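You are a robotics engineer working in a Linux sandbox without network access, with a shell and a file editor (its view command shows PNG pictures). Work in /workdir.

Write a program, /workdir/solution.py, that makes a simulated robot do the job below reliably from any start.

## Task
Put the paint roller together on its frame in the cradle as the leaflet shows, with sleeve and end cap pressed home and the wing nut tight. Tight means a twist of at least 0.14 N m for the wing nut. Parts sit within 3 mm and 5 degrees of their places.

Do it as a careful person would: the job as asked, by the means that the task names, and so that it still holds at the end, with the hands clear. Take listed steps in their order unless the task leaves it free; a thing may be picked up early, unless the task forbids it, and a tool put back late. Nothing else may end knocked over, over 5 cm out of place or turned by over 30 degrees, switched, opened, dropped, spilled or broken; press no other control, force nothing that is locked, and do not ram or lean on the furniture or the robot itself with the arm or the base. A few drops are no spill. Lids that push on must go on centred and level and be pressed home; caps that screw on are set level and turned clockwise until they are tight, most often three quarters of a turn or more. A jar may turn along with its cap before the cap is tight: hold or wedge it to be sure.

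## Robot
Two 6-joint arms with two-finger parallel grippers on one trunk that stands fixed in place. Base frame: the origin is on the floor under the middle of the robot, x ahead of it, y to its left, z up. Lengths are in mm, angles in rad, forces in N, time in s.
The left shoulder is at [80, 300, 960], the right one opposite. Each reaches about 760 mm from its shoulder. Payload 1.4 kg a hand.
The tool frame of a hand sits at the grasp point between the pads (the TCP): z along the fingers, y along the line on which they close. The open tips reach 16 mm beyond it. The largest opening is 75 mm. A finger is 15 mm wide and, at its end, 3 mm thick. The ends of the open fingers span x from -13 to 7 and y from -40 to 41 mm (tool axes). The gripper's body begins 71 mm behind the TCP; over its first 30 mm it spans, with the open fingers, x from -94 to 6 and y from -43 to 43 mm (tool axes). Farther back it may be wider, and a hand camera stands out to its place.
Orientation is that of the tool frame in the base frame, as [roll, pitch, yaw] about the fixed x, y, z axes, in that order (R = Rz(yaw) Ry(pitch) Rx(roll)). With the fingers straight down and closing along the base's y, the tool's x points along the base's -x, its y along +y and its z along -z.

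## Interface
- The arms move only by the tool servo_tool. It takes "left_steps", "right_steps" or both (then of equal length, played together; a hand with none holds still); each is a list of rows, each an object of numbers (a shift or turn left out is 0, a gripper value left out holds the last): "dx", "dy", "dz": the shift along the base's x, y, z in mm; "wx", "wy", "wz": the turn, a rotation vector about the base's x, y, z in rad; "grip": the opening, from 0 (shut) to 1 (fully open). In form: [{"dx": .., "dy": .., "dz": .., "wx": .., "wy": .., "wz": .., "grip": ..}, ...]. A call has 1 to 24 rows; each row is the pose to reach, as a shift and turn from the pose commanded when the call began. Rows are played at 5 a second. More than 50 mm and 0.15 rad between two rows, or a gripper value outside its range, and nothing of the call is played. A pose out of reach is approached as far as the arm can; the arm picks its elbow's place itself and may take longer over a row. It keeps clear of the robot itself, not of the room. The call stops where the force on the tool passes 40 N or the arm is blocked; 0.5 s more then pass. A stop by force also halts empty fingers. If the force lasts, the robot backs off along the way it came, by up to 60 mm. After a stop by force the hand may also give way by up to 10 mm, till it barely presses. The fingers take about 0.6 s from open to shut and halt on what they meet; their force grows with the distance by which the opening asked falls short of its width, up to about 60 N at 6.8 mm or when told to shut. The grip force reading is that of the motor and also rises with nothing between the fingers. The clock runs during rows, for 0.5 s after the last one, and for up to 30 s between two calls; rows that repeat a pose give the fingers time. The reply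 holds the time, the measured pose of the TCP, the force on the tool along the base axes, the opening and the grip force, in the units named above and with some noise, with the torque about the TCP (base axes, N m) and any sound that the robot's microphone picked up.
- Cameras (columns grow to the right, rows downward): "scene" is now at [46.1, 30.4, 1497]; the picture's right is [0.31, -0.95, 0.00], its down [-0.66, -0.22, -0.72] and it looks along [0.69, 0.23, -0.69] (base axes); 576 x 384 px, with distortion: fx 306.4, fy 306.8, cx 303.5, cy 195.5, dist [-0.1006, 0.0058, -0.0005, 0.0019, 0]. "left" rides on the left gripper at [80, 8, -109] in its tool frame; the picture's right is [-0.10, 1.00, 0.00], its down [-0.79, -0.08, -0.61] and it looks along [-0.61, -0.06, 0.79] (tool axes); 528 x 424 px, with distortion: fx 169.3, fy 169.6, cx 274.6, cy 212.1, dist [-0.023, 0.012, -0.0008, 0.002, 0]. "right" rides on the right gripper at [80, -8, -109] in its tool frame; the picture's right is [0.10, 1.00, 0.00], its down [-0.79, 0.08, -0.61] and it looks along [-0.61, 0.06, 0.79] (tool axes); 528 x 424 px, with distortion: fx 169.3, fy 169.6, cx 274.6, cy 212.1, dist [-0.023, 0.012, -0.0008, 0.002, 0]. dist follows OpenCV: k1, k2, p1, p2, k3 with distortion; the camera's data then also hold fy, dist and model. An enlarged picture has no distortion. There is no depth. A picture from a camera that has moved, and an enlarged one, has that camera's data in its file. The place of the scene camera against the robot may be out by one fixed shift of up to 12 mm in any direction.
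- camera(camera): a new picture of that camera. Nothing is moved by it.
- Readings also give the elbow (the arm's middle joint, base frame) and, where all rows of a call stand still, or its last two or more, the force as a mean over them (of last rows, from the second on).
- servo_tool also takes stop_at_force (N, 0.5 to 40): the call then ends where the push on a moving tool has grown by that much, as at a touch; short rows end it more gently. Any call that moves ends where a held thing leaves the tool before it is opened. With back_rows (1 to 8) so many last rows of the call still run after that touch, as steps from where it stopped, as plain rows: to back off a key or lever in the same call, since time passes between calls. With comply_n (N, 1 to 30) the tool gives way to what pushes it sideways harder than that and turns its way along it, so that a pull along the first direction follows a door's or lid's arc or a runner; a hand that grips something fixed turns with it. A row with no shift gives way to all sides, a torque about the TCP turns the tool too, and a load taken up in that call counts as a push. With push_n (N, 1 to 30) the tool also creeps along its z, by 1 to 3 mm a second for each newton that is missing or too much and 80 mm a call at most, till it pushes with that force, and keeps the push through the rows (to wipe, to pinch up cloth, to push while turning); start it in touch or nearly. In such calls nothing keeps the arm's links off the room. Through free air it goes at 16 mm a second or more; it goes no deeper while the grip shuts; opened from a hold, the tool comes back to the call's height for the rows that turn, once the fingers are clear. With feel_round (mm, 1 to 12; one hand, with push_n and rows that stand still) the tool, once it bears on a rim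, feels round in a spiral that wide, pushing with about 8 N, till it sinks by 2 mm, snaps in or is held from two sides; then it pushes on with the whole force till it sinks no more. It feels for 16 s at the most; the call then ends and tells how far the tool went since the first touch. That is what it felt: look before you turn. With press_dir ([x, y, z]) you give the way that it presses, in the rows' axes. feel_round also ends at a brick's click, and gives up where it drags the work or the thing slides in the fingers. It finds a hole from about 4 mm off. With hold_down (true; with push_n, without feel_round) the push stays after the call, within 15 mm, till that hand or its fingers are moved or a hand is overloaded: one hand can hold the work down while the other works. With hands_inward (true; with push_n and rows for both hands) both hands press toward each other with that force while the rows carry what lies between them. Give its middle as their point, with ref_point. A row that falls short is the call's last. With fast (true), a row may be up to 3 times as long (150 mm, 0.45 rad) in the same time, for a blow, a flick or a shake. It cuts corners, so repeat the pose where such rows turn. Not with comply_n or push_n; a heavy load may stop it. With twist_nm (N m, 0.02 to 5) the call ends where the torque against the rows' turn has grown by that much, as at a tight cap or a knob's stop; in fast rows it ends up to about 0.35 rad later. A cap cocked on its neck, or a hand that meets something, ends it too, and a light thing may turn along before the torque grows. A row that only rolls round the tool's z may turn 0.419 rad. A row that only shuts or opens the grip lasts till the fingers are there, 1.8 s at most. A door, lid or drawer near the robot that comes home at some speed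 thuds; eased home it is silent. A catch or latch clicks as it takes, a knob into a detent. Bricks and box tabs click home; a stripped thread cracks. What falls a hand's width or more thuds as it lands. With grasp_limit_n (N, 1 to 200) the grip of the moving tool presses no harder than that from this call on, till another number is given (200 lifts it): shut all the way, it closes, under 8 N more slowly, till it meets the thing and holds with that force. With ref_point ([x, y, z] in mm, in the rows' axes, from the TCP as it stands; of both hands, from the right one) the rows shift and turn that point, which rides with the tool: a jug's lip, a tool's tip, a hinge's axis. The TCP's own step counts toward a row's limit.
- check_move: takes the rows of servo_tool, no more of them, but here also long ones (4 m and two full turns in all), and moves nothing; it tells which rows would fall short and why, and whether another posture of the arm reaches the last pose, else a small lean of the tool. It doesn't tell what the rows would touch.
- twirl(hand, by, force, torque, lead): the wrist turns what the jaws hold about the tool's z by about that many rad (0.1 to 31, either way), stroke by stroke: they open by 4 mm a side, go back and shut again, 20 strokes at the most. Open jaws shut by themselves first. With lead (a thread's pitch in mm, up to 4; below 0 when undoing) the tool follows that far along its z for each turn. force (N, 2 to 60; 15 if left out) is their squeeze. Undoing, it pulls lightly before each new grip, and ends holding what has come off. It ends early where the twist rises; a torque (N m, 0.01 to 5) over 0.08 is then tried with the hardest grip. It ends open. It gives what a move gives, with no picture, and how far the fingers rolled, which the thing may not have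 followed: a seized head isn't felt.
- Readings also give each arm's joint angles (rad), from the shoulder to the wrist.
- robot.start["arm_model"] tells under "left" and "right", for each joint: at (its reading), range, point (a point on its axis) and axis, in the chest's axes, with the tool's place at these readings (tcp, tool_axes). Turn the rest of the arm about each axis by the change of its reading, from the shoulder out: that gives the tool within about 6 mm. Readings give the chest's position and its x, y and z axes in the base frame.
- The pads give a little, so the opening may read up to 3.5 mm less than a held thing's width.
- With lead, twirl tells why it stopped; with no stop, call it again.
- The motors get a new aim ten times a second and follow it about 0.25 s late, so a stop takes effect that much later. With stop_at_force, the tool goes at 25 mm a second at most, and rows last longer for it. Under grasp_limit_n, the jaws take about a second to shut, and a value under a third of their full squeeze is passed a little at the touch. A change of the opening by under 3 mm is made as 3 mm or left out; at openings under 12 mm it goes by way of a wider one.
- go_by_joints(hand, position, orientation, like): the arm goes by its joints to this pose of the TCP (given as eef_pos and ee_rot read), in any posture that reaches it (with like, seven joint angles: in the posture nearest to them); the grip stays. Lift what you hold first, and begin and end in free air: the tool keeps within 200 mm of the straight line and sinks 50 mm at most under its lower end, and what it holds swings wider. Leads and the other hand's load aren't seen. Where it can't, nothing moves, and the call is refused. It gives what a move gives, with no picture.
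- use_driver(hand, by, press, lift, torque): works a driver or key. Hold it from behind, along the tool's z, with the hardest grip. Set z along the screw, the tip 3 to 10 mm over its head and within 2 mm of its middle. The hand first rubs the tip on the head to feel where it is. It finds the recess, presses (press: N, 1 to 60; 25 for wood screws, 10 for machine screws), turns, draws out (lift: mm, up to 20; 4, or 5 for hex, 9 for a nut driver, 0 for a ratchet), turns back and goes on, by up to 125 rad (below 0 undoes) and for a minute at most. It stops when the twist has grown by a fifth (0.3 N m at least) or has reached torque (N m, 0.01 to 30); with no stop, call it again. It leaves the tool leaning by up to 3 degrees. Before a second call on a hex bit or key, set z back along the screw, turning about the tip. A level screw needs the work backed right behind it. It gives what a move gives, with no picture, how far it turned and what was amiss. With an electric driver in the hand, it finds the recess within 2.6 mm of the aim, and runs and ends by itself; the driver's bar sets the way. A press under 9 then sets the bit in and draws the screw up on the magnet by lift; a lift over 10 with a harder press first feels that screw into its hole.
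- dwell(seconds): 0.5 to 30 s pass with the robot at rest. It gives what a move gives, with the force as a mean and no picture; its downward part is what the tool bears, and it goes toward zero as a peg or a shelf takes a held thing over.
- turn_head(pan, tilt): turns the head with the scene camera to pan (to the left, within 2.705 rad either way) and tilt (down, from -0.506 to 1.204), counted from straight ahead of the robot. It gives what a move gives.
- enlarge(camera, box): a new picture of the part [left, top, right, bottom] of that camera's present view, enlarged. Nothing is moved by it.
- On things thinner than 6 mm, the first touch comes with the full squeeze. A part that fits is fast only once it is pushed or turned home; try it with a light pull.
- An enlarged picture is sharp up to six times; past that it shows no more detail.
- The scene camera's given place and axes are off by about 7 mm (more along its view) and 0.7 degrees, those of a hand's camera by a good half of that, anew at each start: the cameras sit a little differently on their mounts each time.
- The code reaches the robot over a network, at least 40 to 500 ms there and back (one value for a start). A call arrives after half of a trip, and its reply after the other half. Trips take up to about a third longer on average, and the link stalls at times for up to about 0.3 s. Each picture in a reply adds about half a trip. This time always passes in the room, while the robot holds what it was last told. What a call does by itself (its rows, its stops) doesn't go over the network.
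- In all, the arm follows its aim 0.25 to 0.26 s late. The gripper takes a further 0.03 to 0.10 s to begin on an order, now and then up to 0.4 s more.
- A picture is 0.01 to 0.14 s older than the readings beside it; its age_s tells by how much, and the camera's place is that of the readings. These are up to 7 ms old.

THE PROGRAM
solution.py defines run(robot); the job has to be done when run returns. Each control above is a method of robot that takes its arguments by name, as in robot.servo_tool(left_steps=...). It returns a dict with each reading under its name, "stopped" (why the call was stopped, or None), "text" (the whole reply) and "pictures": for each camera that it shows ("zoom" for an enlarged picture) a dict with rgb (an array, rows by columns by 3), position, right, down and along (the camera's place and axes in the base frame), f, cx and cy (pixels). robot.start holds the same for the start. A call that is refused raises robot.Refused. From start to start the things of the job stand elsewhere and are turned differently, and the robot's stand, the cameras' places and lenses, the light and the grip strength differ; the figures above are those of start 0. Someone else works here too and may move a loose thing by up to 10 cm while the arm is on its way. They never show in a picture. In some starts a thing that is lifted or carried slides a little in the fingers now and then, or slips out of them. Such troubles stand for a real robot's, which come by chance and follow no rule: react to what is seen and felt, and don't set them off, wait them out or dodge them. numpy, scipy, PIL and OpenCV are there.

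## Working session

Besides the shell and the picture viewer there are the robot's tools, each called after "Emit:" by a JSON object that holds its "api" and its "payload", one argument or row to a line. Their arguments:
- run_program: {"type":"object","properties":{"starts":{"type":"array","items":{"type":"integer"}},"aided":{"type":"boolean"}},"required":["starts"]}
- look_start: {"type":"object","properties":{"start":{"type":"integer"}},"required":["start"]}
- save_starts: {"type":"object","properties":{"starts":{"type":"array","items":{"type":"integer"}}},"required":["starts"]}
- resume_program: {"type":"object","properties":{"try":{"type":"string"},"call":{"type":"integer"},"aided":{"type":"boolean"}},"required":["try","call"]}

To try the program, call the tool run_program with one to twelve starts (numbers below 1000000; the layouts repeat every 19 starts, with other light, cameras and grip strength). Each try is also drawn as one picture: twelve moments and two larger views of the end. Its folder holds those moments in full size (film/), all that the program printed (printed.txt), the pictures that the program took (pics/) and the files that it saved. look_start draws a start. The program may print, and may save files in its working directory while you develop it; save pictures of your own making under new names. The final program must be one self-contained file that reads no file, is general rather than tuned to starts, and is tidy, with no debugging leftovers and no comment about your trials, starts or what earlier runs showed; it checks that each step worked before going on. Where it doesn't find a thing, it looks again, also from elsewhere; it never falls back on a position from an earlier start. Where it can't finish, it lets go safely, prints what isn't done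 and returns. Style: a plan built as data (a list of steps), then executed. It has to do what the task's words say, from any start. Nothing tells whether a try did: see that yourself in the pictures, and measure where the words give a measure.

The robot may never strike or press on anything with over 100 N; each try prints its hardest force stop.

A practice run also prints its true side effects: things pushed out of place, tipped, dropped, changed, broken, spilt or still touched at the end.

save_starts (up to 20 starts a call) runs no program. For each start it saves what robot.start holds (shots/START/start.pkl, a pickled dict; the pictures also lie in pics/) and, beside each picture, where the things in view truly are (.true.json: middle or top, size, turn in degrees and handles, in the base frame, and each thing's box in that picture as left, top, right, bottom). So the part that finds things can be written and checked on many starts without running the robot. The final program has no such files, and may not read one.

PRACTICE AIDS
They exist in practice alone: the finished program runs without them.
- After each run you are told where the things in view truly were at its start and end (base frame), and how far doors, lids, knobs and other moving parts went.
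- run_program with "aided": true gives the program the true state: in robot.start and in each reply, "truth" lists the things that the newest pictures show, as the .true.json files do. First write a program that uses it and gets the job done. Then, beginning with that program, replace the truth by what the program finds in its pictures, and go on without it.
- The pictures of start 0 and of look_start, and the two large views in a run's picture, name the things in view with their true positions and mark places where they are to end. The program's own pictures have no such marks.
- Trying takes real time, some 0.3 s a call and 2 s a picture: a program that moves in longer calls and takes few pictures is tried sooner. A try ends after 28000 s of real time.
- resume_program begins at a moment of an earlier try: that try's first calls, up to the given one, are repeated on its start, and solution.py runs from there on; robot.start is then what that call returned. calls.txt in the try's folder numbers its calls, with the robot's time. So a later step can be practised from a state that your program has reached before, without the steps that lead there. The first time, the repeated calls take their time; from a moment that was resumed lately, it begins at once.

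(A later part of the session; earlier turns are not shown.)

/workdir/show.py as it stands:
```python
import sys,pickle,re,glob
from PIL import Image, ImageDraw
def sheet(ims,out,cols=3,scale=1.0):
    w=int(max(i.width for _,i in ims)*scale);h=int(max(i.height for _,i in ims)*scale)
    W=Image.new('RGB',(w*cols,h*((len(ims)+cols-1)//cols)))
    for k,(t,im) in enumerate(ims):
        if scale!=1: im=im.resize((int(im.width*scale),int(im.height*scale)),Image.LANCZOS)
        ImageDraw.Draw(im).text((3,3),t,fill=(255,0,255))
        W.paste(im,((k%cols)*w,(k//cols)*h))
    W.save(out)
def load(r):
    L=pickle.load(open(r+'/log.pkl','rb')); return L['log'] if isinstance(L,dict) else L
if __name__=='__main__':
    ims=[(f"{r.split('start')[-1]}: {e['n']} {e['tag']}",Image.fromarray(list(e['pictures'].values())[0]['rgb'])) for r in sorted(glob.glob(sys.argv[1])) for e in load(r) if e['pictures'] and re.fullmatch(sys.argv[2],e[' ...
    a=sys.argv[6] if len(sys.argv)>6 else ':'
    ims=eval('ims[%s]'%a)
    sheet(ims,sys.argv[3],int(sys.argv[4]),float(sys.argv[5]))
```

```bash
cd /workdir && ls && wc -l src/*.py && cat src/p1_geometry.py src/p2_shapes.py
```

```text
build.py
dev.py
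dimfit.py
dimfit2.py
fingerD.pkl
fingerD2.pkl
fingerfit.py
lib.py
montage.py
old
pics
runs
shots
show.py
solution.py
src
start0
t5.py
t6.py
t7.pkl
t7.py
t8.py
v
x1.py
x2.py
  156 src/p1_geometry.py
   85 src/p2_shapes.py
  166 src/p3_vision.py
  172 src/p4_arm.py
  187 src/p5_world.py
  766 total
"""Assembles the paint roller on its frame: hub, spacer tube, sleeve, end cap, bush and wing nut.

The arms are soft and their readings are off, so all work goes by sight.  The outlines of known
shapes are fitted in the pictures, and one Kalman filter keeps the poses of the things together
with the errors of the arms and cameras.  Lengths are in mm, angles in rad, poses 4 x 4 matrices.
"""
import functools
import itertools
from dataclasses import dataclass

import cv2
import numpy as np
from scipy.spatial import ConvexHull
from scipy.spatial.transform import Rotation

X, Y, Z = np.eye(3)
DEG = np.pi / 180
HANDS = ("left", "right")


# ------------------------------------------------------------------------------------- geometry

def norm(v):
    return float(np.sqrt(np.sum(np.square(v))))


def unit(v):
    return v / np.maximum(np.linalg.norm(v, axis=-1, keepdims=True), 1e-12)


def rot(v):
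    return cv2.Rodrigues(np.asarray(v, float))[0]


def rotvec(R):
    return Rotation.from_matrix(R).as_rotvec()


def angle(a, b):
    return float(np.arctan2(norm(np.cross(a, b)), np.dot(a, b)))


def wrap(a, period=2 * np.pi):
    return (a + period / 2) % period - period / 2


def swing(a, b):
    """The smallest rotation that takes direction a to direction b."""
    return rot(unit(np.cross(a, b)) * angle(a, b))


def pose(p=(0, 0, 0), R=np.eye(3)):
    T = np.eye(4)
    T[:3, :3], T[:3, 3] = R, p
    return T


def turn(v):
    return pose(R=rot(v))


def nudge(d):
    """The pose of a shift d[:3] and a rotation vector d[3:]."""
    return pose(d[:3], rot(d[3:]))


def offset(A, B):
    """The nudge that takes pose A to pose B, in the axes of A."""
    D = inv(A) @ B
    return np.r_[D[:3, 3], rotvec(D[:3, :3])]


def inv(T):
    return pose(-T[:3, :3].T @ T[:3, 3], T[:3, :3].T)


def adjoint(T):
    """The matrix that turns a nudge in the axes of pose T into a twist in the outer axes."""
    R = T[:3, :3]
    return np.block([[R, np.cross(T[:3, 3], R.T).T], [0 * R, R]])


def root(cov):
    """A matrix that turns unit noise into noise of this covariance."""
    values, vectors = np.linalg.eigh(cov)
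    return vectors * np.sqrt(np.maximum(values, 0))


def apply(T, points):
    return np.asarray(points, float) @ T[:3, :3].T + T[:3, 3]


def lean(heading, tilt, roll=0.0):
    """The tool's axes with the fingers tilted from straight down toward a heading."""
    return rot(Z * heading) @ rot(Y * (np.pi - tilt)) @ rot(Z * roll)


def lathe(*profile, sides=48):
    """The corners of a body of revolution about z with a profile of (radius, height)."""
    a = np.arange(sides) * 2 * np.pi / sides
    return np.array([(r * np.cos(t), r * np.sin(t), z) for r, z in profile for t in a])


def box(xs, ys, zs):
    return np.array(list(itertools.product(xs, ys, zs)), float)


class Solid:
    """A union of convex pieces, each given by its corners, with points along their edges.

    Bores are (radius, height, facing) of a round mouth in a face that looks up (1) or down (-1).
    With creases, sharp edges count as outline even where both their faces are in view.
    """

    def __init__(self, *pieces, bores=(), creases=False, spacing=0.8):
        self.pieces, self.corners = pieces, np.vstack(pieces)
        self.centre = (self.corners.min(0) + self.corners.max(0)) / 2
        self.planes, rows = [], []
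        for corners in pieces:
            hull = ConvexHull(corners)
            self.planes.append(np.unique(hull.equations.round(5), axis=0))
            for i, j in itertools.product(range(len(hull.simplices)), range(3)):
                k = hull.neighbors[i, j]
                n1, n2 = hull.equations[i, :3], hull.equations[k, :3]
                if k > i and n1 @ n2 < 0.9999:
                    a, b = corners[np.delete(hull.simplices[i], j)]
                    count = max(1, round(norm(b - a) / spacing))
                    points = a + np.outer((np.arange(count) + 0.5) / count, b - a)
                    rows.append(np.c_[points, np.tile(np.r_[unit(b - a), n1, n2], (count, 1))])
        rows = np.vstack(rows)
        touching = sum((rows[:, :3] @ p[:, :3].T + p[:, 3]).max(1) < 0.02 for p in self.planes)
        rows = [rows[touching < 2]]
        for radius, height, facing in bores:
            points = lathe((radius, height), sides=40)
            rows.append(np.c_[points, unit(np.cross(Z, points)), np.tile(np.r_[Z, Z] * facing, (40, 1))])
        self.points, self.along, self.side1, self.side2 = np.split(np.vstack(rows), 4, axis=1)
        bend = (self.side1 * self.side2).sum(1)
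        self.marked = (bend > 0.99999) | (creases & (bend < 0.3))

    def outline(self, eye):
        """Points of the pieces' outlines as seen from eye, with their directions and outward normals."""
        view = unit(eye - self.points)
        a, b = (view * self.side1).sum(1), (view * self.side2).sum(1)
        keep = (a * b < 0) | (self.marked & (np.minimum(a, b) > 0.2))
        return self.points[keep], self.along[keep], unit((self.side1 + self.side2)[keep])

    def hides(self, eye, points, margin=0.0):
        """Whether the solid, grown by margin, lies between the eye and each point."""
        hidden = np.zeros(len(points), bool)
        for planes in self.planes:
            start = planes[:, :3] @ eye + planes[:, 3] - margin
            slope = (points - eye) @ planes[:, :3].T
            t = -start / np.where(np.abs(slope) < 1e-9, 1e-9, slope)
            enter = np.where(slope < 0, t, 0).max(1, initial=0)
            hidden |= enter < np.where(slope < 0, 1, t).min(1, initial=1)
        return hidden


# --------------------------------------------------------------------------------------- shapes

TABLE = 740.0                       # height of the table's top
COLLAR, AXLE_TOP = 52.6, 194.0      # heights over the table
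FLIP = turn(X * np.pi)
LIE = turn(X * np.pi / 2)


@dataclass
class Part:
    """A part's solid has its origin in the middle of its lower face, and z up as assembled."""

    solid: Solid
    colour: str                 # "yellow", "dark" or "light"
    seat: float                 # height over the table at which its lower face belongs
    width: float                # between the fingers
    holds: tuple                # heights on its axis for the pads, with their depth behind the fingertips
    squeeze: float              # N
    reversible: bool = False    # the same either way up
    winged: bool = False        # held across its x axis only

    def __post_init__(self):
        self.height = self.solid.corners[:, 2].max()
        self.radius = self.solid.corners[:, 0].max()

    def rests(self):
        """The ways it can rest on the table: the pose of each, and the period of its yaw."""
        rests = [(np.eye(4), np.pi if self.winged else 0), (LIE, np.pi if self.reversible else 2 * np.pi)]
        if not self.reversible:
            rests.append((FLIP, rests[0][1]))
        middle = pose(-Z * self.height / 2)
        return [(pose(-Z * apply(T @ middle, self.solid.corners)[:, 2].min()) @ T @ middle, period)
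                for T, period in rests]


def wing(side):
    outline = [(7, 0.9), (13.1, 2.25), (20.05, 11.55), (19.5, 18.6), (17.4, 20.1), (14.4, 20.9), (11.3, 19.1), (7, 9)]
    return np.array([(side * r, y, z) for r, z in outline for y in (-2, 2)])


PARTS = {
    "hub": Part(Solid(lathe((24.6, 0), (25, 0.4), (25, 9.6), (24.6, 10)), lathe((18.8, 9), (18.8, 21), (17.3, 24)),
                      bores=[(4.6, 24, 1)]),
                "dark", COLLAR, 37.6, ((19.5, 5),), 25),
    "spacer tube": Part(Solid(lathe((10.7, 0), (11, 0.3), (11, 71.2), (10.7, 71.5))),
                        "light", COLLAR + 24, 22, ((52, 8), (40, 8), (62, 6)), 25, reversible=True),
    "sleeve": Part(Solid(lathe((26.6, 0), (27.4, 1.45), (28.8, 4.8), (28.8, 95.2), (27.4, 98.55), (26.6, 100)),
                         bores=[(20.7, 0, -1), (20.7, 100, 1)]),
                   "light", COLLAR + 10, 57, ((60, 13), (74, 13), (46, 13)), 15, reversible=True),
    "end cap": Part(Solid(lathe((17.25, 0), (18.75, 3), (18.75, 15)), lathe((22.7, 14), (23, 14.3), (23, 24.6), (21.6, 26)),
                          bores=[(4.6, 26, 1)]),
                    "yellow", COLLAR + 96, 46, ((22.5, 5),), 25),
    "bush": Part(Solid(lathe((10.5, 0), (11, 0.5), (11, 8.5), (10.5, 9)), spacing=0.5),
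                 "yellow", COLLAR + 122, 22, ((9, 5), (4.5, 5)), 25, reversible=True),
    "wing nut": Part(Solid(lathe((8.5, 0), (8.5, 10.3)), wing(1), wing(-1), bores=[(4.9, 0, -1), (4.9, 10.3, 1)],
                           creases=True, spacing=0.5),
                     "light", COLLAR + 131, 40, ((14.5, 5),), 25, winged=True),
}

HANDLE = apply(pose(Z * 113.3) @ LIE, lathe((8, 91), (13, 110), (13, 205), (8, 217), sides=24))
BEND = apply(pose(Z * 113.3) @ LIE, lathe((4, 60), (4, 92), sides=16))
SOLIDS = {name: part.solid for name, part in PARTS.items()} | {
    "cradle": Solid(box((-39.7, 39.7), (-201, 40.5), (0, 16)), box((-22, 22), (-144.5, 20), (15, 49)),
                    box((-25.5, 25.5), (-174.6, -144.5), (15, 121)), HANDLE, BEND,
                    lathe((4, 45), (4, 105), sides=16) - Y * 57.4, creases=True, spacing=1.5),
    "axle": Solid(lathe((11, 49), (11, COLLAR)), lathe((4, 50), (4, 185), sides=32),
                  lathe((3.75, 184), (3.75, 192.5), (3, AXLE_TOP), sides=32)),
    "leaflet": Solid(apply(turn(Y * 30 * DEG), box((0, 3), (-210, 210), (0, 306))), spacing=3),
}


@functools.lru_cache(maxsize=64)
def gripper(width):
    """The fingers at an opening, in tool axes."""
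    tip = [(x, y, 16) for x in (6.3, -5) for y in (0, 2.8)]
    kink = [(6.3, 0, -11.1), (6.3, 7.6, -11.1), (-15.8, 0, 4), (-15.8, 4.3, 4)]
    heel = [(6.3, 2.9, -50), (6.3, 23.7, -50), (-64.4, 2.9, -50), (-64.4, 19.9, -50)]
    return Solid(*[(np.array(piece) + Y * width / 2) * [1, side, 1]
                   for piece in (tip + kink, kink + heel) for side in (1, -1)])


OWN_PALM = Solid(box((-94, 8), (-66, 66), (-105, -46)), spacing=50)
PALM = Solid(*OWN_PALM.pieces, box((-80, -8), (-36, 36), (-270, -100)), box((0, 106), (-24, 24), (-138, -100)), spacing=50)
```

```bash
cd /workdir && cat src/p3_vision.py src/p4_arm.py
```

```text
# --------------------------------------------------------------------------------------- vision

class Picture:
    """A picture with its lens.  Camera axes: x to the right, y down, z along the view."""

    BLURS = (5, 2.5, 1.2)

    def __init__(self, camera, data):
        self.camera, self.rgb = camera, data["rgb"]
        self.size = np.array(self.rgb.shape[1::-1])
        self.reported = pose(data["position"], rot(rotvec(np.c_[data["right"], data["down"], data["along"]])))
        self.f = np.array([data["f"], data.get("fy", data["f"])])
        self.c = np.array([data["cx"], data["cy"]])
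        self.dist = np.array(data.get("dist", np.zeros(5)), float)
        self.smooth = cv2.GaussianBlur(self.rgb.astype(np.float32), (0, 0), 0.8)
        self.faint = 1.5 + 1.5 * np.median(np.linalg.norm(np.diff(self.smooth[::4], axis=1), axis=2))

    def project(self, points):
        depth = np.maximum(points[..., 2], 0.3 * np.linalg.norm(points, axis=-1))
        x, y = points[..., 0] / depth, points[..., 1] / depth
        k1, k2, p1, p2, _ = self.dist
        r2 = np.minimum(x * x + y * y, 4.5)
        gain = 1 + k1 * r2 + k2 * r2 * r2
        u = x * gain + 2 * p1 * x * y + p2 * (r2 + 2 * x * x)
        v = y * gain + 2 * p2 * x * y + p1 * (r2 + 2 * y * y)
        return np.stack([u, v], -1) * self.f + self.c

    def contains(self, pixels, margin=0):
        return np.all((pixels >= margin) & (pixels <= self.size - 1 - margin), axis=-1)

    def colours(self, pixels):
        pixels = pixels.astype(np.float32)
        return cv2.remap(self.smooth, pixels[..., 0], pixels[..., 1], cv2.INTER_LINEAR,
                         borderMode=cv2.BORDER_REPLICATE)

    def strength(self, contrast):
        """How surely a change of colour per pixel is an edge, from 0 to 1."""
        return contrast ** 2 / (contrast ** 2 + self.faint ** 2)

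    def edge_maps(self):
        """For each blur and each of eight directions of the normal, how near an edge each pixel is."""
        down, right = np.gradient(self.smooth, axis=(0, 1))
        maps = {blur: [] for blur in self.BLURS}
        for a in np.arange(8) * np.pi / 8:
            c, s = float(np.cos(a)), float(np.sin(a))
            across, along = [np.linalg.norm(right * u + down * v, axis=2) for u, v in ((c, s), (-s, c))]
            sides = [cv2.warpAffine(across, np.array([[1, 0, k * c], [0, 1, k * s]]), tuple(self.size)) for k in (-1, 1)]
            edges = self.strength(np.maximum(across - 2 * along, 0)) * (across >= np.maximum(*sides))
            clutter = cv2.blur(edges, (41, 41))
            for blur in self.BLURS:
                near = 2.5 * blur * cv2.GaussianBlur(edges, (0, 0), blur)
                maps[blur].append(np.minimum(near, 1) - 0.6 * np.minimum(2.5 * blur * clutter, 1))
        return {blur: np.array(layers) for blur, layers in maps.items()}


class Outline:
    """The outline that a solid at pose T (camera axes) shows in a picture, past other solids."""

    def __init__(self, picture, solid, T, others, most=250):
        self.picture, self.T = picture, T
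        points, along, out = solid.outline(inv(T)[:3, 3])
        pixels = picture.project(apply(T, points))
        keep = np.flatnonzero(picture.contains(pixels, 4) & (apply(T, points)[:, 2] > 20))
        keep = keep[np.unique((pixels[keep] // 3) @ [1, 4096], return_index=True)[1]]
        keep = np.random.default_rng(0).permutation(keep)[:2 * most]
        keep = keep[~solid.hides(inv(T)[:3, 3], points[keep] + 0.1 * out[keep])]
        for other, place, margin in others:
            back = inv(place)
            keep = keep[~other.hides(back[:3, 3], apply(back @ T, points[keep]), margin)]
        keep = keep[:most]
        self.points, self.pixels = points[keep], pixels[keep]
        self.normals = unit(self.flow(along[keep]))[:, ::-1] * [1, -1]
        self.normals[(self.normals * self.flow(out[keep])).sum(1) < 0] *= -1

    def __len__(self):
        return len(self.points)

    def flow(self, shift):
        """How the pixels move as the points move by a multiple of shift."""
        return (self.picture.project(apply(self.T, self.points + 1e-4 * shift)) - self.pixels) * 1e4

    def flows(self):
        """How the pixels move for each of the six nudges of the solid."""
        return np.stack([self.flow(a) for a in np.eye(3)] + [self.flow(np.cross(a, self.points)) for a in np.eye(3)], 2)

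    def profiles(self, steps):
        """The colours across the outline, at these steps along the normals."""
        lines = self.pixels[:, None] + steps[:, None] * self.normals[:, None]
        tangent = (self.normals[:, ::-1] * [1, -1])[:, None]
        return sum(self.picture.colours(lines + k * tangent) for k in (-1.2, 0, 1.2)) / 3

    def edges(self, reach):
        """For each point, the distance to the likeliest edge within reach and that edge's strength."""
        steps = np.arange(-np.ceil(reach) - 2, np.ceil(reach) + 2.1, 0.5)
        colours = self.profiles(steps)
        contrast = np.linalg.norm(colours[:, 2:] - colours[:, :-2], axis=2)
        a, b, c = contrast[:, :-2], contrast[:, 1:-1], contrast[:, 2:]
        steps = steps[2:-2]
        merit = np.where((b >= a) & (b > c), b / (b + 15), 0) * np.exp(-(steps / reach) ** 2)
        best = (np.arange(len(self)), merit.argmax(1))
        a, b, c = a[best], b[best], c[best]
        fine = np.clip(0.5 * (a - c) / np.minimum(a - 2 * b + c, -1e-6), -0.5, 0.5)
        return steps[best[1]] + 0.5 * fine, self.picture.strength(b) * (merit[best] > 0)

    def search(self, cov, wanted=3):
        """Nudges of this covariance that lay the outline on edges: the best few, each with a score."""
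        rng, spread = np.random.default_rng(0), root(cov)
        flows = self.flows() @ spread
        motion = np.einsum("nij,nik->jk", flows, flows) / len(self)
        cells = np.sqrt(np.linalg.det(np.eye(6) + motion / self.picture.BLURS[0] ** 2))
        draws = 1.2 * rng.standard_normal((int(np.clip(150 * cells, 600, 30000)), 6))
        layer = np.round(np.arctan2(self.normals[:, 1], self.normals[:, 0]) / (np.pi / 8)).astype(int) % 8
        for blur in self.picture.BLURS + self.picture.BLURS[-1:]:
            pixels = (draws @ flows.reshape(-1, 6).T).reshape(len(draws), -1, 2) + self.pixels
            u, v = np.clip(pixels + 0.5, 0, self.picture.size - 1).astype(int).T
            scores = self.picture.edge_maps[blur][layer[:, None], v, u].mean(0) - 0.004 * (draws ** 2).sum(1)
            order = np.argsort(-scores)[:min(300, len(draws) // 15)]
            best, scores = draws[order], scores[order]
            jitter = root(np.linalg.inv(np.eye(6) + motion / (0.5 * blur) ** 2))
            draws = np.vstack([best, np.repeat(best, 14, 0) + rng.standard_normal((14 * len(best), 6)) @ jitter.T])
        found = []
        while len(best) and len(found) < wanted:
            found.append((scores[0], spread @ best[0]))
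            apart = np.einsum("ij,jk,ik->i", best - best[0], motion, best - best[0]) > 3 ** 2
            best, scores = best[apart], scores[apart]
        return found


class Fit:
    """A solid's pose refined on a picture's edges, from a first nudge off the expected pose T.

    Its support is the share of the outline that lies on edges.  What the picture tells about a
    nudge of the outline is the matrix `information` with the vector `pull`.
    """

    def __init__(self, picture, solid, T, cov, others, first):
        self.nudge, self.support, self.merit = first, 0.0, -np.inf
        for reach in (5, 4, 3, 2.5, 2, 2):
            self.outline = outline = Outline(picture, solid, T @ nudge(self.nudge), others)
            if len(outline) < 15:
                return
            middle = outline.points.mean(0)
            blur = np.hypot(0.3, 0.06 * picture.f[0] / norm(apply(outline.T, middle)))
            gaps, strength = outline.edges(reach)
            weights = strength / (1 + (gaps / (blur * reach / 1.5)) ** 2) ** 2 / blur ** 2 * min(1, 50 / len(outline))
            # Two more unknowns take up errors of the solid's size and of where an edge seems to lie.
            size = (outline.flow(outline.points - middle) * outline.normals).sum(1)
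            J = np.c_[np.einsum("ni,nij->nj", outline.normals, outline.flows()), 0.002 * size, np.full(len(gaps), 0.3)]
            H, g = J.T @ (J * weights[:, None]) + np.diag([0] * 6 + [1, 1]), J.T @ (weights * gaps)
            share = H[:6, 6:] @ np.linalg.inv(H[6:, 6:])
            self.information = H[:6, :6] - share @ H[6:, :6]
            self.pull = g[:6] - share @ g[6:]
            self.nudge = cov @ np.linalg.solve(np.eye(6) + self.information @ cov, self.pull + self.information @ self.nudge)
        self.support = float(np.mean(strength * np.exp(-(gaps / (3 * blur)) ** 2)))
        self.surprise = self.nudge @ np.linalg.solve(cov + 1e-10 * np.eye(6), self.nudge)
        self.merit = self.support - 0.004 * self.surprise

    def colour(self):
        """The colour just inside the outline: yellow, or else dark or light against what is round it."""
        inside, outside = np.median(self.outline.profiles(np.array([-3.0, 6.0])), axis=0)
        if inside[0] > 1.8 * inside[2]:
            return "yellow"
        return "dark" if inside.sum() < 0.7 * outside.sum() else "light"


# ----------------------------------------------------------------------------------------- arms

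class Trouble(Exception):
    """A step didn't go as it should."""


def hinge(axis, angles, shift=(0, 0, 0)):
    """The poses of a shift followed by turns about the x, y or z axis (0, 1 or 2)."""
    T = np.tile(pose(shift), np.shape(angles) + (1, 1))
    i, j = (axis + 1) % 3, (axis + 2) % 3
    T[..., i, i] = T[..., j, j] = np.cos(angles)
    T[..., j, i], T[..., i, j] = np.sin(angles), -np.sin(angles)
    return T


class Arm:
    """An arm's kinematics and its moves, which allow for the friction of the soft joints.

    The joint angles q are the shoulder's yaw, three pitches from upright, and the wrist's yaw and roll.
    """

    USED = [0, 1, 3, 4, 5, 6]
    AXES = [2, 1, 1, 1, 0, 2]
    FRICTION = np.array([6, 20, 16, 22, 11, 12]) * 1e-3     # the lead of the aim at which a joint slips
    STIFFNESS = np.array([30, 32, 37, 13, 6, 5]) * 1e3      # N mm per rad of lead
    OPENING = 75.0

    def __init__(self, robot, hand):
        self.robot, self.hand = robot, hand
        model = robot.start["arm_model"][hand]
        chest = pose(robot.start["chest position"], np.array(robot.start["chest axes"]).T)
        points = apply(chest, model["point"])[self.USED]
        axes = unit(np.array(model["axis"])[self.USED] @ chest[:3, :3].T)
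        tool = chest @ pose(model["tcp"], rot(rotvec(np.array(model["tool_axes"]).T)))
        wrist = points[5] + axes[5] * ((points[4] - points[5]) @ axes[5])
        self.base = np.r_[points[0, :2], points[1, 2]]
        self.lengths = np.linalg.norm(np.diff([self.base, *points[1:4], wrist], axis=0), axis=1)
        self.tail = -apply(inv(tool), wrist)
        q = self.solve(tool)
        sign = np.sign([link[:3, i] @ axis for link, i, axis in zip(self.links(q), self.AXES, axes)])
        travel = (np.array(model["range"]).T - model["at"])[:, self.USED]
        self.low, self.high = np.sort(q + sign * travel, axis=0)
        self.low[2] = max(self.low[2], 0.2)
        self.kick = np.tile(1.3 * self.FRICTION, (2, 1))
        self.q, self.travel = q, np.zeros(6)
        self.read(robot.start)
        self.aim = self.q

    def links(self, q):
        """The poses of the six links and of the tool."""
        shifts = [self.base, X * self.lengths[0], *np.outer(self.lengths[1:], Z), 0 * Z]
        frames = [np.eye(4)]
        for i, (axis, shift) in enumerate(zip(self.AXES, shifts)):
            frames.append(frames[-1] @ hinge(axis, q[..., i], shift))
        return frames[1:] + [frames[-1] @ pose(self.tail)]

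    def tool(self, q):
        return self.links(q)[-1]

    def solve(self, T):
        """The joint angles for tool poses; NaN where they are beyond the arm's length."""
        offside, upper, fore, short = self.lengths
        wrist = T[..., :3, 3] - T[..., :3, :3] @ self.tail - self.base
        yaw = np.arctan2(wrist[..., 1], wrist[..., 0])
        M = hinge(2, -yaw) @ T
        pitch = np.arctan2(M[..., 0, 2], M[..., 2, 2]) % (2 * np.pi)
        out = np.hypot(wrist[..., 0], wrist[..., 1]) - offside - short * np.sin(pitch)
        up = wrist[..., 2] - short * np.cos(pitch)
        bend = (out ** 2 + up ** 2 - upper ** 2 - fore ** 2) / (2 * upper * fore)
        elbow = np.arccos(np.where(np.abs(bend) < 1, bend, np.nan))
        shoulder = np.arctan2(out, up) - np.arctan2(fore * np.sin(elbow), upper + fore * np.cos(elbow))
        return np.stack([yaw, shoulder, elbow, pitch - shoulder - elbow,
                         -np.arcsin(np.clip(M[..., 1, 2], -1, 1)), np.arctan2(M[..., 1, 0], M[..., 1, 1])], -1)

    def leeway(self, q):
        """How far the joints are from their nearest limit; negative out of reach."""
        return np.nan_to_num(np.minimum(q - self.low, self.high - q).min(-1), nan=-1)

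    def jacobian(self, q, point):
        """The shift of a point of the tool and the tool's turn for each joint, in base axes."""
        *links, tool = self.links(q)
        axes = np.array([link[:3, i] for link, i in zip(links, self.AXES)])
        levers = apply(tool, point) - np.array([link[:3, 3] for link in links])
        return np.vstack([np.cross(axes, levers).T, axes.T])

    def arrive(self, tool):
        q = self.solve(tool)
        self.q, self.travel = q, self.travel + np.maximum(np.abs(q - self.q) - 0.0005, 0)

    def read(self, reply):
        axes = Rotation.from_euler("xyz", reply[self.hand + "_ee_rot"]).as_matrix()
        self.arrive(pose(reply[self.hand + "_eef_pos"], axes))
        self.readings = list(reply[self.hand + "_joint angles"])
        self.width = reply[self.hand + "_width"]
        self.force = np.array(reply.get(self.hand + "_mean force", reply[self.hand + "_force"]))

    def synchronise(self):
        """Commands the present pose outright, so that the aim is known exactly.  For free air only."""
        T = self.tool(self.q)
        self.aim = self.q
        self.read(self.robot.go_by_joints(hand=self.hand, position=T[:3, 3].tolist(), like=self.readings,
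                                          orientation=Rotation.from_matrix(T[:3, :3]).as_euler("xyz").tolist()))

    def stride(self, path):
        """The length of each step along a path of joint angles, in units of the longest row."""
        T = self.tool(path)
        turned = np.arccos(np.clip(((T[1:, :3, :3] * T[:-1, :3, :3]).sum((1, 2)) - 1) / 2, -1, 1))
        return np.maximum(np.linalg.norm(np.diff(T[:, :3, 3], axis=0), axis=1) / 50, turned / 0.15)

    def play(self, aims, width=None, **options):
        """Sends aims for the joints as rows, with the fingers' opening."""
        aims = np.vstack([self.aim, np.clip(aims, self.low + 0.02, self.high - 0.02)])
        aims = np.vstack([np.linspace(a, b, 2 + int(1.1 * n))[1:] for a, b, n in zip(aims, aims[1:], self.stride(aims))])
        grip = {} if width is None else {"grip": float(np.clip(width / self.OPENING, 0, 1))}
        for first in range(0, len(aims), 24):
            start, rows = self.tool(self.aim), []
            for self.aim in aims[first:first + 24]:
                T = self.tool(self.aim)
                step = np.r_[T[:3, 3] - start[:3, 3], rotvec(T[:3, :3] @ start[:3, :3].T)]
                rows.append(dict(zip(("dx", "dy", "dz", "wx", "wy", "wz"), step.tolist()), **grip))
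            reply = self.robot.servo_tool(**{self.hand + "_steps": rows}, **options)
            self.read(reply)
            if reply["stopped"]:
                self.aim = self.q
                raise Trouble(f"the {self.hand} arm was stopped: {reply['stopped']}")

    def follow(self, path, pace=0.7, width=None, rest=1):
        """Moves along a path of joint angles, the aims leading by the friction.  Pace 1 is the fastest."""
        path = np.vstack([self.q, path])
        path = np.vstack([path[:1]] + [np.linspace(a, b, 5)[1:] for a, b in zip(path, path[1:])])
        along = np.r_[0, np.cumsum(self.stride(path) + 1e-9)]
        rows = int(np.ceil(1.25 * along[-1] / pace)) + 1
        speeds = np.minimum(np.minimum(np.arange(rows) + 1, rows - np.arange(rows) - 0.5), 2.5)
        marks = np.r_[0, np.cumsum(speeds)] / speeds.sum() * along[-1]
        aims = np.stack([np.interp(marks, along, joint) for joint in path.T], 1)
        steps, lead = np.diff(aims, axis=0), np.zeros(6)
        for aim, step in zip(aims[1:], steps):
            lead = np.clip(lead + 3 * step, -0.75 * self.FRICTION, 0.75 * self.FRICTION)
            aim += lead
        self.play(np.vstack([aims[1:], aims[[-1] * rest]]), width)

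    def fingers(self, width, rows=2, **options):
        self.play([self.q] * rows, width, **options)

    def jog(self, step):
        """Moves the stuck joints by a few mrad with a short kick, and learns how hard a kick each needs."""
        start, way = self.q, (step > 0).astype(int)
        need = self.kick[way, range(6)]
        self.play([start + np.sign(step) * need + 1.5 * step, start + 0.5 * step, start + 0.5 * step])
        short = np.sign(step) * (step - (self.q - start))
        stuck = (step != 0) & (np.abs(self.q - start) < 0.0004)
        need = need + np.clip(0.7 * short, -0.15 * self.FRICTION, 0.2 * self.FRICTION) + 0.1 * self.FRICTION * stuck
        self.kick[way, range(6)] = np.clip(need, 0.4 * self.FRICTION, 3.5 * self.FRICTION)

    def settle(self, goal, point, tolerance, tries=12):
        """Jogs till a point of the tool and its turn are as at the goal, within six tolerances."""
        coarseness = np.array([1, 3, 3, 2.5, 1, 1.5]) * 1e-3
        J = self.jacobian(goal, point) / np.array(tolerance)[:, None]
        for _ in range(tries):
            miss = J @ (goal - self.q)
            if norm(miss) < 1:
                return True
            options = []
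            for used in itertools.product((False, True), repeat=6):
                step, used = np.zeros(6), np.array(used)
                step[used] = np.linalg.lstsq(J[:, used], miss, rcond=None)[0]
                scatter = np.linalg.norm(J, axis=0) * used * (0.5 * coarseness + 0.25 * np.abs(step))
                options.append((norm(np.r_[miss - J @ step, scatter]) + 1e3 * (not used.any()), tuple(step)))
            self.jog(np.array(min(options)[1]))
        return norm(J @ (goal - self.q)) < 1
```

```bash
cd /workdir && cat src/p5_world.py; cat build.py dev.py lib.py
```

```text
# ---------------------------------------------------------------------------------------- world

class World:
    """What is known of the things, cameras and arms: poses in a tree, with one covariance of all errors.

    An arm stands a little off its place.  Its joints have lasting offsets, sag under their load,
    and have a play that changes whenever they move.
    """

    NAMES = [hand + what for hand in HANDS for what in (" base", " offset", " sag", " play", "", " camera")]
    NAMES += ["scene camera", *SOLIDS]
    OFFSET = np.array([25, 25, 30, 50, 35, 40]) * 1e-3
    SAG = np.array([0, 5, 7, 15, 15, 0]) * 1e-3
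    PLAY = np.array([3.5, 1, 1, 1.5, 2, 2.5]) * 1e-3
    WANDER = 0.002

    def __init__(self, robot):
        self.robot, self.arms = robot, {hand: Arm(robot, hand) for hand in HANDS}
        self.blocks = {name: slice(6 * i, 6 * i + 6) for i, name in enumerate(self.NAMES)}
        self.cov = np.zeros((6 * len(self.NAMES),) * 2)
        self.values, self.parents, self.mounts = {}, {}, {}
        self.lenses = {camera: Picture(camera, data) for camera, data in robot.start["pictures"].items()}
        for hand, arm in self.arms.items():
            self.mounts[hand] = inv(arm.tool(arm.q)) @ self.lenses[hand].reported
            self.put(hand + " base", None, np.eye(4), [15] * 3 + [0.015] * 3, arm.base)
            self.put(hand, hand + " base", np.eye(4), [1.5] * 3 + [0.005] * 3)
            self.put(hand + " camera", hand, self.mounts[hand], [4] * 3 + [0.007] * 3)
            for what, spread in ((" offset", self.OFFSET), (" sag", self.SAG), (" play", self.PLAY)):
                self.values[hand + what] = np.zeros(6)
                self.loosen(hand + what, spread)
            # For all that, the fingertips are read to within some millimetres.
            J = self.between(None, hand)[1][:3]
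            self.cov -= self.cov @ J.T @ np.linalg.solve(J @ self.cov @ J.T + 10 ** 2 * np.eye(3), J @ self.cov)

    def loosen(self, name, spread, axes=np.eye(4)):
        """Adds uncertainty, with the six spreads given along axes in the thing's own frame."""
        noise = adjoint(axes) * spread
        self.cov[self.blocks[name], self.blocks[name]] += noise @ noise.T

    def forget(self, name):
        self.cov[self.blocks[name]] = self.cov[:, self.blocks[name]] = 0
        self.values.pop(name, None)
        self.parents.pop(name, None)

    def put(self, name, parent, T, spread, about=(0, 0, 0)):
        """Sets a thing at pose T in its parent's frame, with spreads along the parent's axes about a point."""
        self.forget(name)
        self.values[name], self.parents[name] = T, parent
        self.loosen(name, spread, pose(about, T[:3, :3].T))

    def children(self, parent):
        return [name for name in PARTS if name in self.parents and self.parents[name] == parent]

    def error(self, hand, q):
        """The true joint angles less those read, and the levers on which the joints sag."""
        levers = self.arms[hand].jacobian(q, -100 * Z)[2] / 150
        return self.values[hand + " offset"] + self.values[hand + " play"] + self.values[hand + " sag"] * levers, levers

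    def chain(self, name):
        """A thing's pose in the base frame, and its twist there for each of the errors."""
        if name is None:
            return np.eye(4), np.zeros((6, len(self.cov)))
        T, J = self.chain(self.parents[name])
        if name in HANDS:
            arm = self.arms[name]
            error, levers = self.error(name, arm.q)
            tool = arm.tool(arm.q + error)
            screws = adjoint(T) @ arm.jacobian(arm.q + error, inv(tool)[:3, 3])
            J[:, self.blocks[name + " offset"]] = J[:, self.blocks[name + " play"]] = screws
            J[:, self.blocks[name + " sag"]] = screws * levers
            T = T @ tool
        T = T @ self.values[name]
        J[:, self.blocks[name]] = adjoint(T)
        return T, J

    def joints(self, hand, T):
        """The joint readings at which the tool is truly at poses T (near one another, for the sag)."""
        q = self.arms[hand].solve(inv(self.values[hand + " base"]) @ T @ inv(self.values[hand]))
        return q - self.error(hand, np.nan_to_num(q.reshape(-1, 6)[-1]))[0]

    def place(self, name):
        return self.chain(name)[0]

    def between(self, viewer, name):
        """A thing's pose in another's frame, and its nudge for each of the errors."""
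        (A, JA), (B, JB) = self.chain(viewer), self.chain(name)
        return inv(A) @ B, adjoint(inv(B)) @ (JB - JA)

    def age(self):
        """Lets the joints' errors change with how far the joints have moved."""
        for hand, arm in self.arms.items():
            keep, block = np.exp(-arm.travel / 0.005), self.blocks[hand + " play"]
            self.values[hand + " play"] *= keep
            self.cov[block] *= keep[:, None]
            self.cov[:, block] *= keep
            self.loosen(hand + " play", self.PLAY * np.sqrt(1 - keep ** 2))
            self.loosen(hand + " offset", self.WANDER * np.sqrt(np.full(6, arm.travel.max())))
            arm.travel = np.zeros(6)

    def learn(self, viewer, name, seen, information, pull):
        """The filter's update, iterated, for a thing seen at a pose in the viewer's frame."""
        before, change = dict(self.values), np.zeros(len(self.cov))
        for _ in range(3):
            T, J = self.between(viewer, name)
            gain = self.cov @ J.T @ np.linalg.inv(np.eye(6) + information @ J @ self.cov @ J.T)
            change = gain @ (pull + information @ (J @ change - offset(seen, T)))
            for key, value in before.items():
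                step = change[self.blocks[key]]
                self.values[key] = value @ nudge(step) if value.ndim == 2 else value + step
        self.cov -= gain @ information @ J @ self.cov
        self.cov = (self.cov + self.cov.T) / 2

    def turn_head(self, pan, tilt):
        self.robot.turn_head(pan=pan, tilt=tilt)
        picture = self.shoot("scene")
        self.put("scene camera", None, picture.reported, [10] * 3 + [0.012] * 3)
        return picture

    def shoot(self, camera, points=None, margin=12):
        """A new picture: the camera's whole view, or enlarged round some points."""
        if points is None:
            data = self.robot.camera(camera=camera)["pictures"][camera]
        else:
            lens = self.lenses[camera]
            pixels = lens.project(apply(inv(self.place(camera + " camera")), points))
            low, high = pixels.min(0) - margin, pixels.max(0) + margin
            half = np.clip(np.max((high - low) / lens.size), 1 / 6, 0.8) * lens.size / 2
            middle = np.clip((low + high) / 2, half, lens.size - half)
            corners = np.r_[middle - half, middle + half].round().astype(int).tolist()
            data = self.robot.enlarge(camera=camera, box=corners)["pictures"]["zoom"]
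        picture = Picture(camera, data)
        if camera in HANDS:
            self.arms[camera].arrive(picture.reported @ inv(self.mounts[camera]))
        self.age()
        return picture

    def solid(self, name):
        return gripper(round(self.arms[name].width, 1)) if name in HANDS else SOLIDS[name]

    def screens(self, camera, name=None):
        """The solids that may hide a thing from a camera, each with its pose there and a margin."""
        back = inv(self.place(camera + " camera"))
        found = [(SOLIDS[other], back @ self.place(other), 0.7) for other in SOLIDS
                 if other in self.values and other != name]
        for hand in HANDS:
            T = back @ self.place(hand)
            found += [(self.solid(hand), T, 0.5 if hand == camera else 2)] * (hand != name)
            found += [(PALM if hand != camera else OWN_PALM, T, 0)]
        return found

    def match(self, picture, name, guesses):
        """The best fit of a thing in a picture, from among guesses of its place as put() takes them."""
        others, trials = self.screens(picture.camera, name), []
        for guess in guesses:
            if guess:
                self.put(name, *guess)
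            T, J = self.between(picture.camera + " camera", name)
            cov, outline = J @ self.cov @ J.T, Outline(picture, self.solid(name), T, others, most=100)
            if len(outline) >= 15:
                trials += [(score, first, guess, T, cov) for score, first in outline.search(cov)]
        best = None
        for _, first, guess, T, cov in sorted(trials, key=lambda trial: -trial[0])[:3 + len(guesses) // 8]:
            fit = Fit(picture, self.solid(name), T, cov, others, first)
            fit.name, fit.guess = name, guess
            best = fit if best is None or fit.merit > best.merit else best
        return best

    def accept(self, fit):
        if fit.guess:
            self.put(fit.name, *fit.guess)
        self.learn(fit.outline.picture.camera + " camera", fit.name, fit.outline.T, fit.information, fit.pull)

    def see(self, picture, name, guesses=(None,), least=0.45):
        """Fits a thing in a picture and learns from it; tells whether it was found."""
        before = self.cov.copy(), dict(self.values), dict(self.parents)
        fit = self.match(picture, name, guesses)
        self.cov, self.values, self.parents = before
        if fit is None or fit.merit < least:
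            return False
        self.accept(fit)
        return True

    def look(self, camera, name, **options):
        """Takes an enlarged picture of a thing and fits it there."""
        return self.see(self.shoot(camera, apply(self.place(name), self.solid(name).corners)), name, **options)
"""python3 build.py final | dev [extra files]  -> solution.py"""
import sys,glob
parts=sorted(glob.glob('src/p*.py'))
s=''.join(open(p).read() for p in parts)
if sys.argv[1]!='final':
    s+='\n\n'+''.join(open(p).read()+'\n' for p in sys.argv[2:])+open('dev.py').read()
open('solution.py','w').write(s); compile(s,'solution.py','exec'); print(len(s.splitlines()),'lines')
import pickle, time, traceback
np.set_printoptions(precision=2, suppress=True, linewidth=170)
class Recorder:
    def __init__(s, robot): s.r=robot; s.start=robot.start; s.Refused=robot.Refused; s.log=[]; s.tag=''; s.clock=0; s.truth={}
    def __getattr__(s, name):
        f=getattr(s.r,name)
        def call(**k):
            r=f(**k); s.clock=r.get('clock',s.clock)
            for t in r.get('truth',[]) or []: s.truth[t['name']]=t
            s.log.append(dict(r,name=name,args=k,tag=s.tag,n=len(s.log)+1,pictures=r.get('pictures',{}))); return r
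        return call
_run=run
def run(robot):
    global REC
    REC=Recorder(robot)
    try: _run(REC)
    except Exception: print(traceback.format_exc())
    finally:
        pickle.dump(dict(start=dict(robot.start),log=REC.log),open('log.pkl','wb')); print('calls',len(REC.log),'clock',REC.clock)
import glob as _g
for _p in sorted(_g.glob('/workdir/src/p*.py')): exec(compile(open(_p).read(),_p,'exec'))
import pickle,sys,json,time
from PIL import Image, ImageDraw
from show import sheet
np.set_printoptions(precision=2,suppress=True,linewidth=170)
def start_of(st): return pickle.load(open(f'/workdir/shots/{st%19}/start.pkl','rb'))
def truth_of(st):
    t=json.load(open(f'/workdir/shots/{st%19}/pics/000_scene.true.json')); t=t if isinstance(t,list) else t['things']
    return {x['name']:x for x in t}
class Still:
    def __init__(s,start): s.start=start
from show import load
TN={'hub':'roller hub','spacer tube':'spacer tube','sleeve':'roller sleeve','end cap':'roller end cap','bush':'brass bush','wing nut':'wing nut'}
def drawfit(fit,txt=''):
    o=fit.outline; im=Image.fromarray(o.picture.rgb); d=ImageDraw.Draw(im)
    if len(o):
        g,s=o.edges(2)
        for (u,v),gg,ss in zip(o.pixels,g,s): d.rectangle([u-.4,v-.4,u+.4,v+.4],fill=(0,255,0) if abs(gg)<1 and ss>.4 else (255,0,0))
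    d.text((3,15),f'{fit.name} {fit.support:.2f} m {fit.merit:.2f} {txt}',fill=(255,0,255)); return im
def picof(e):
    cam=e['args']['camera']; return Picture(cam,e['pictures']['zoom' if e['name']=='enlarge' else cam])
```

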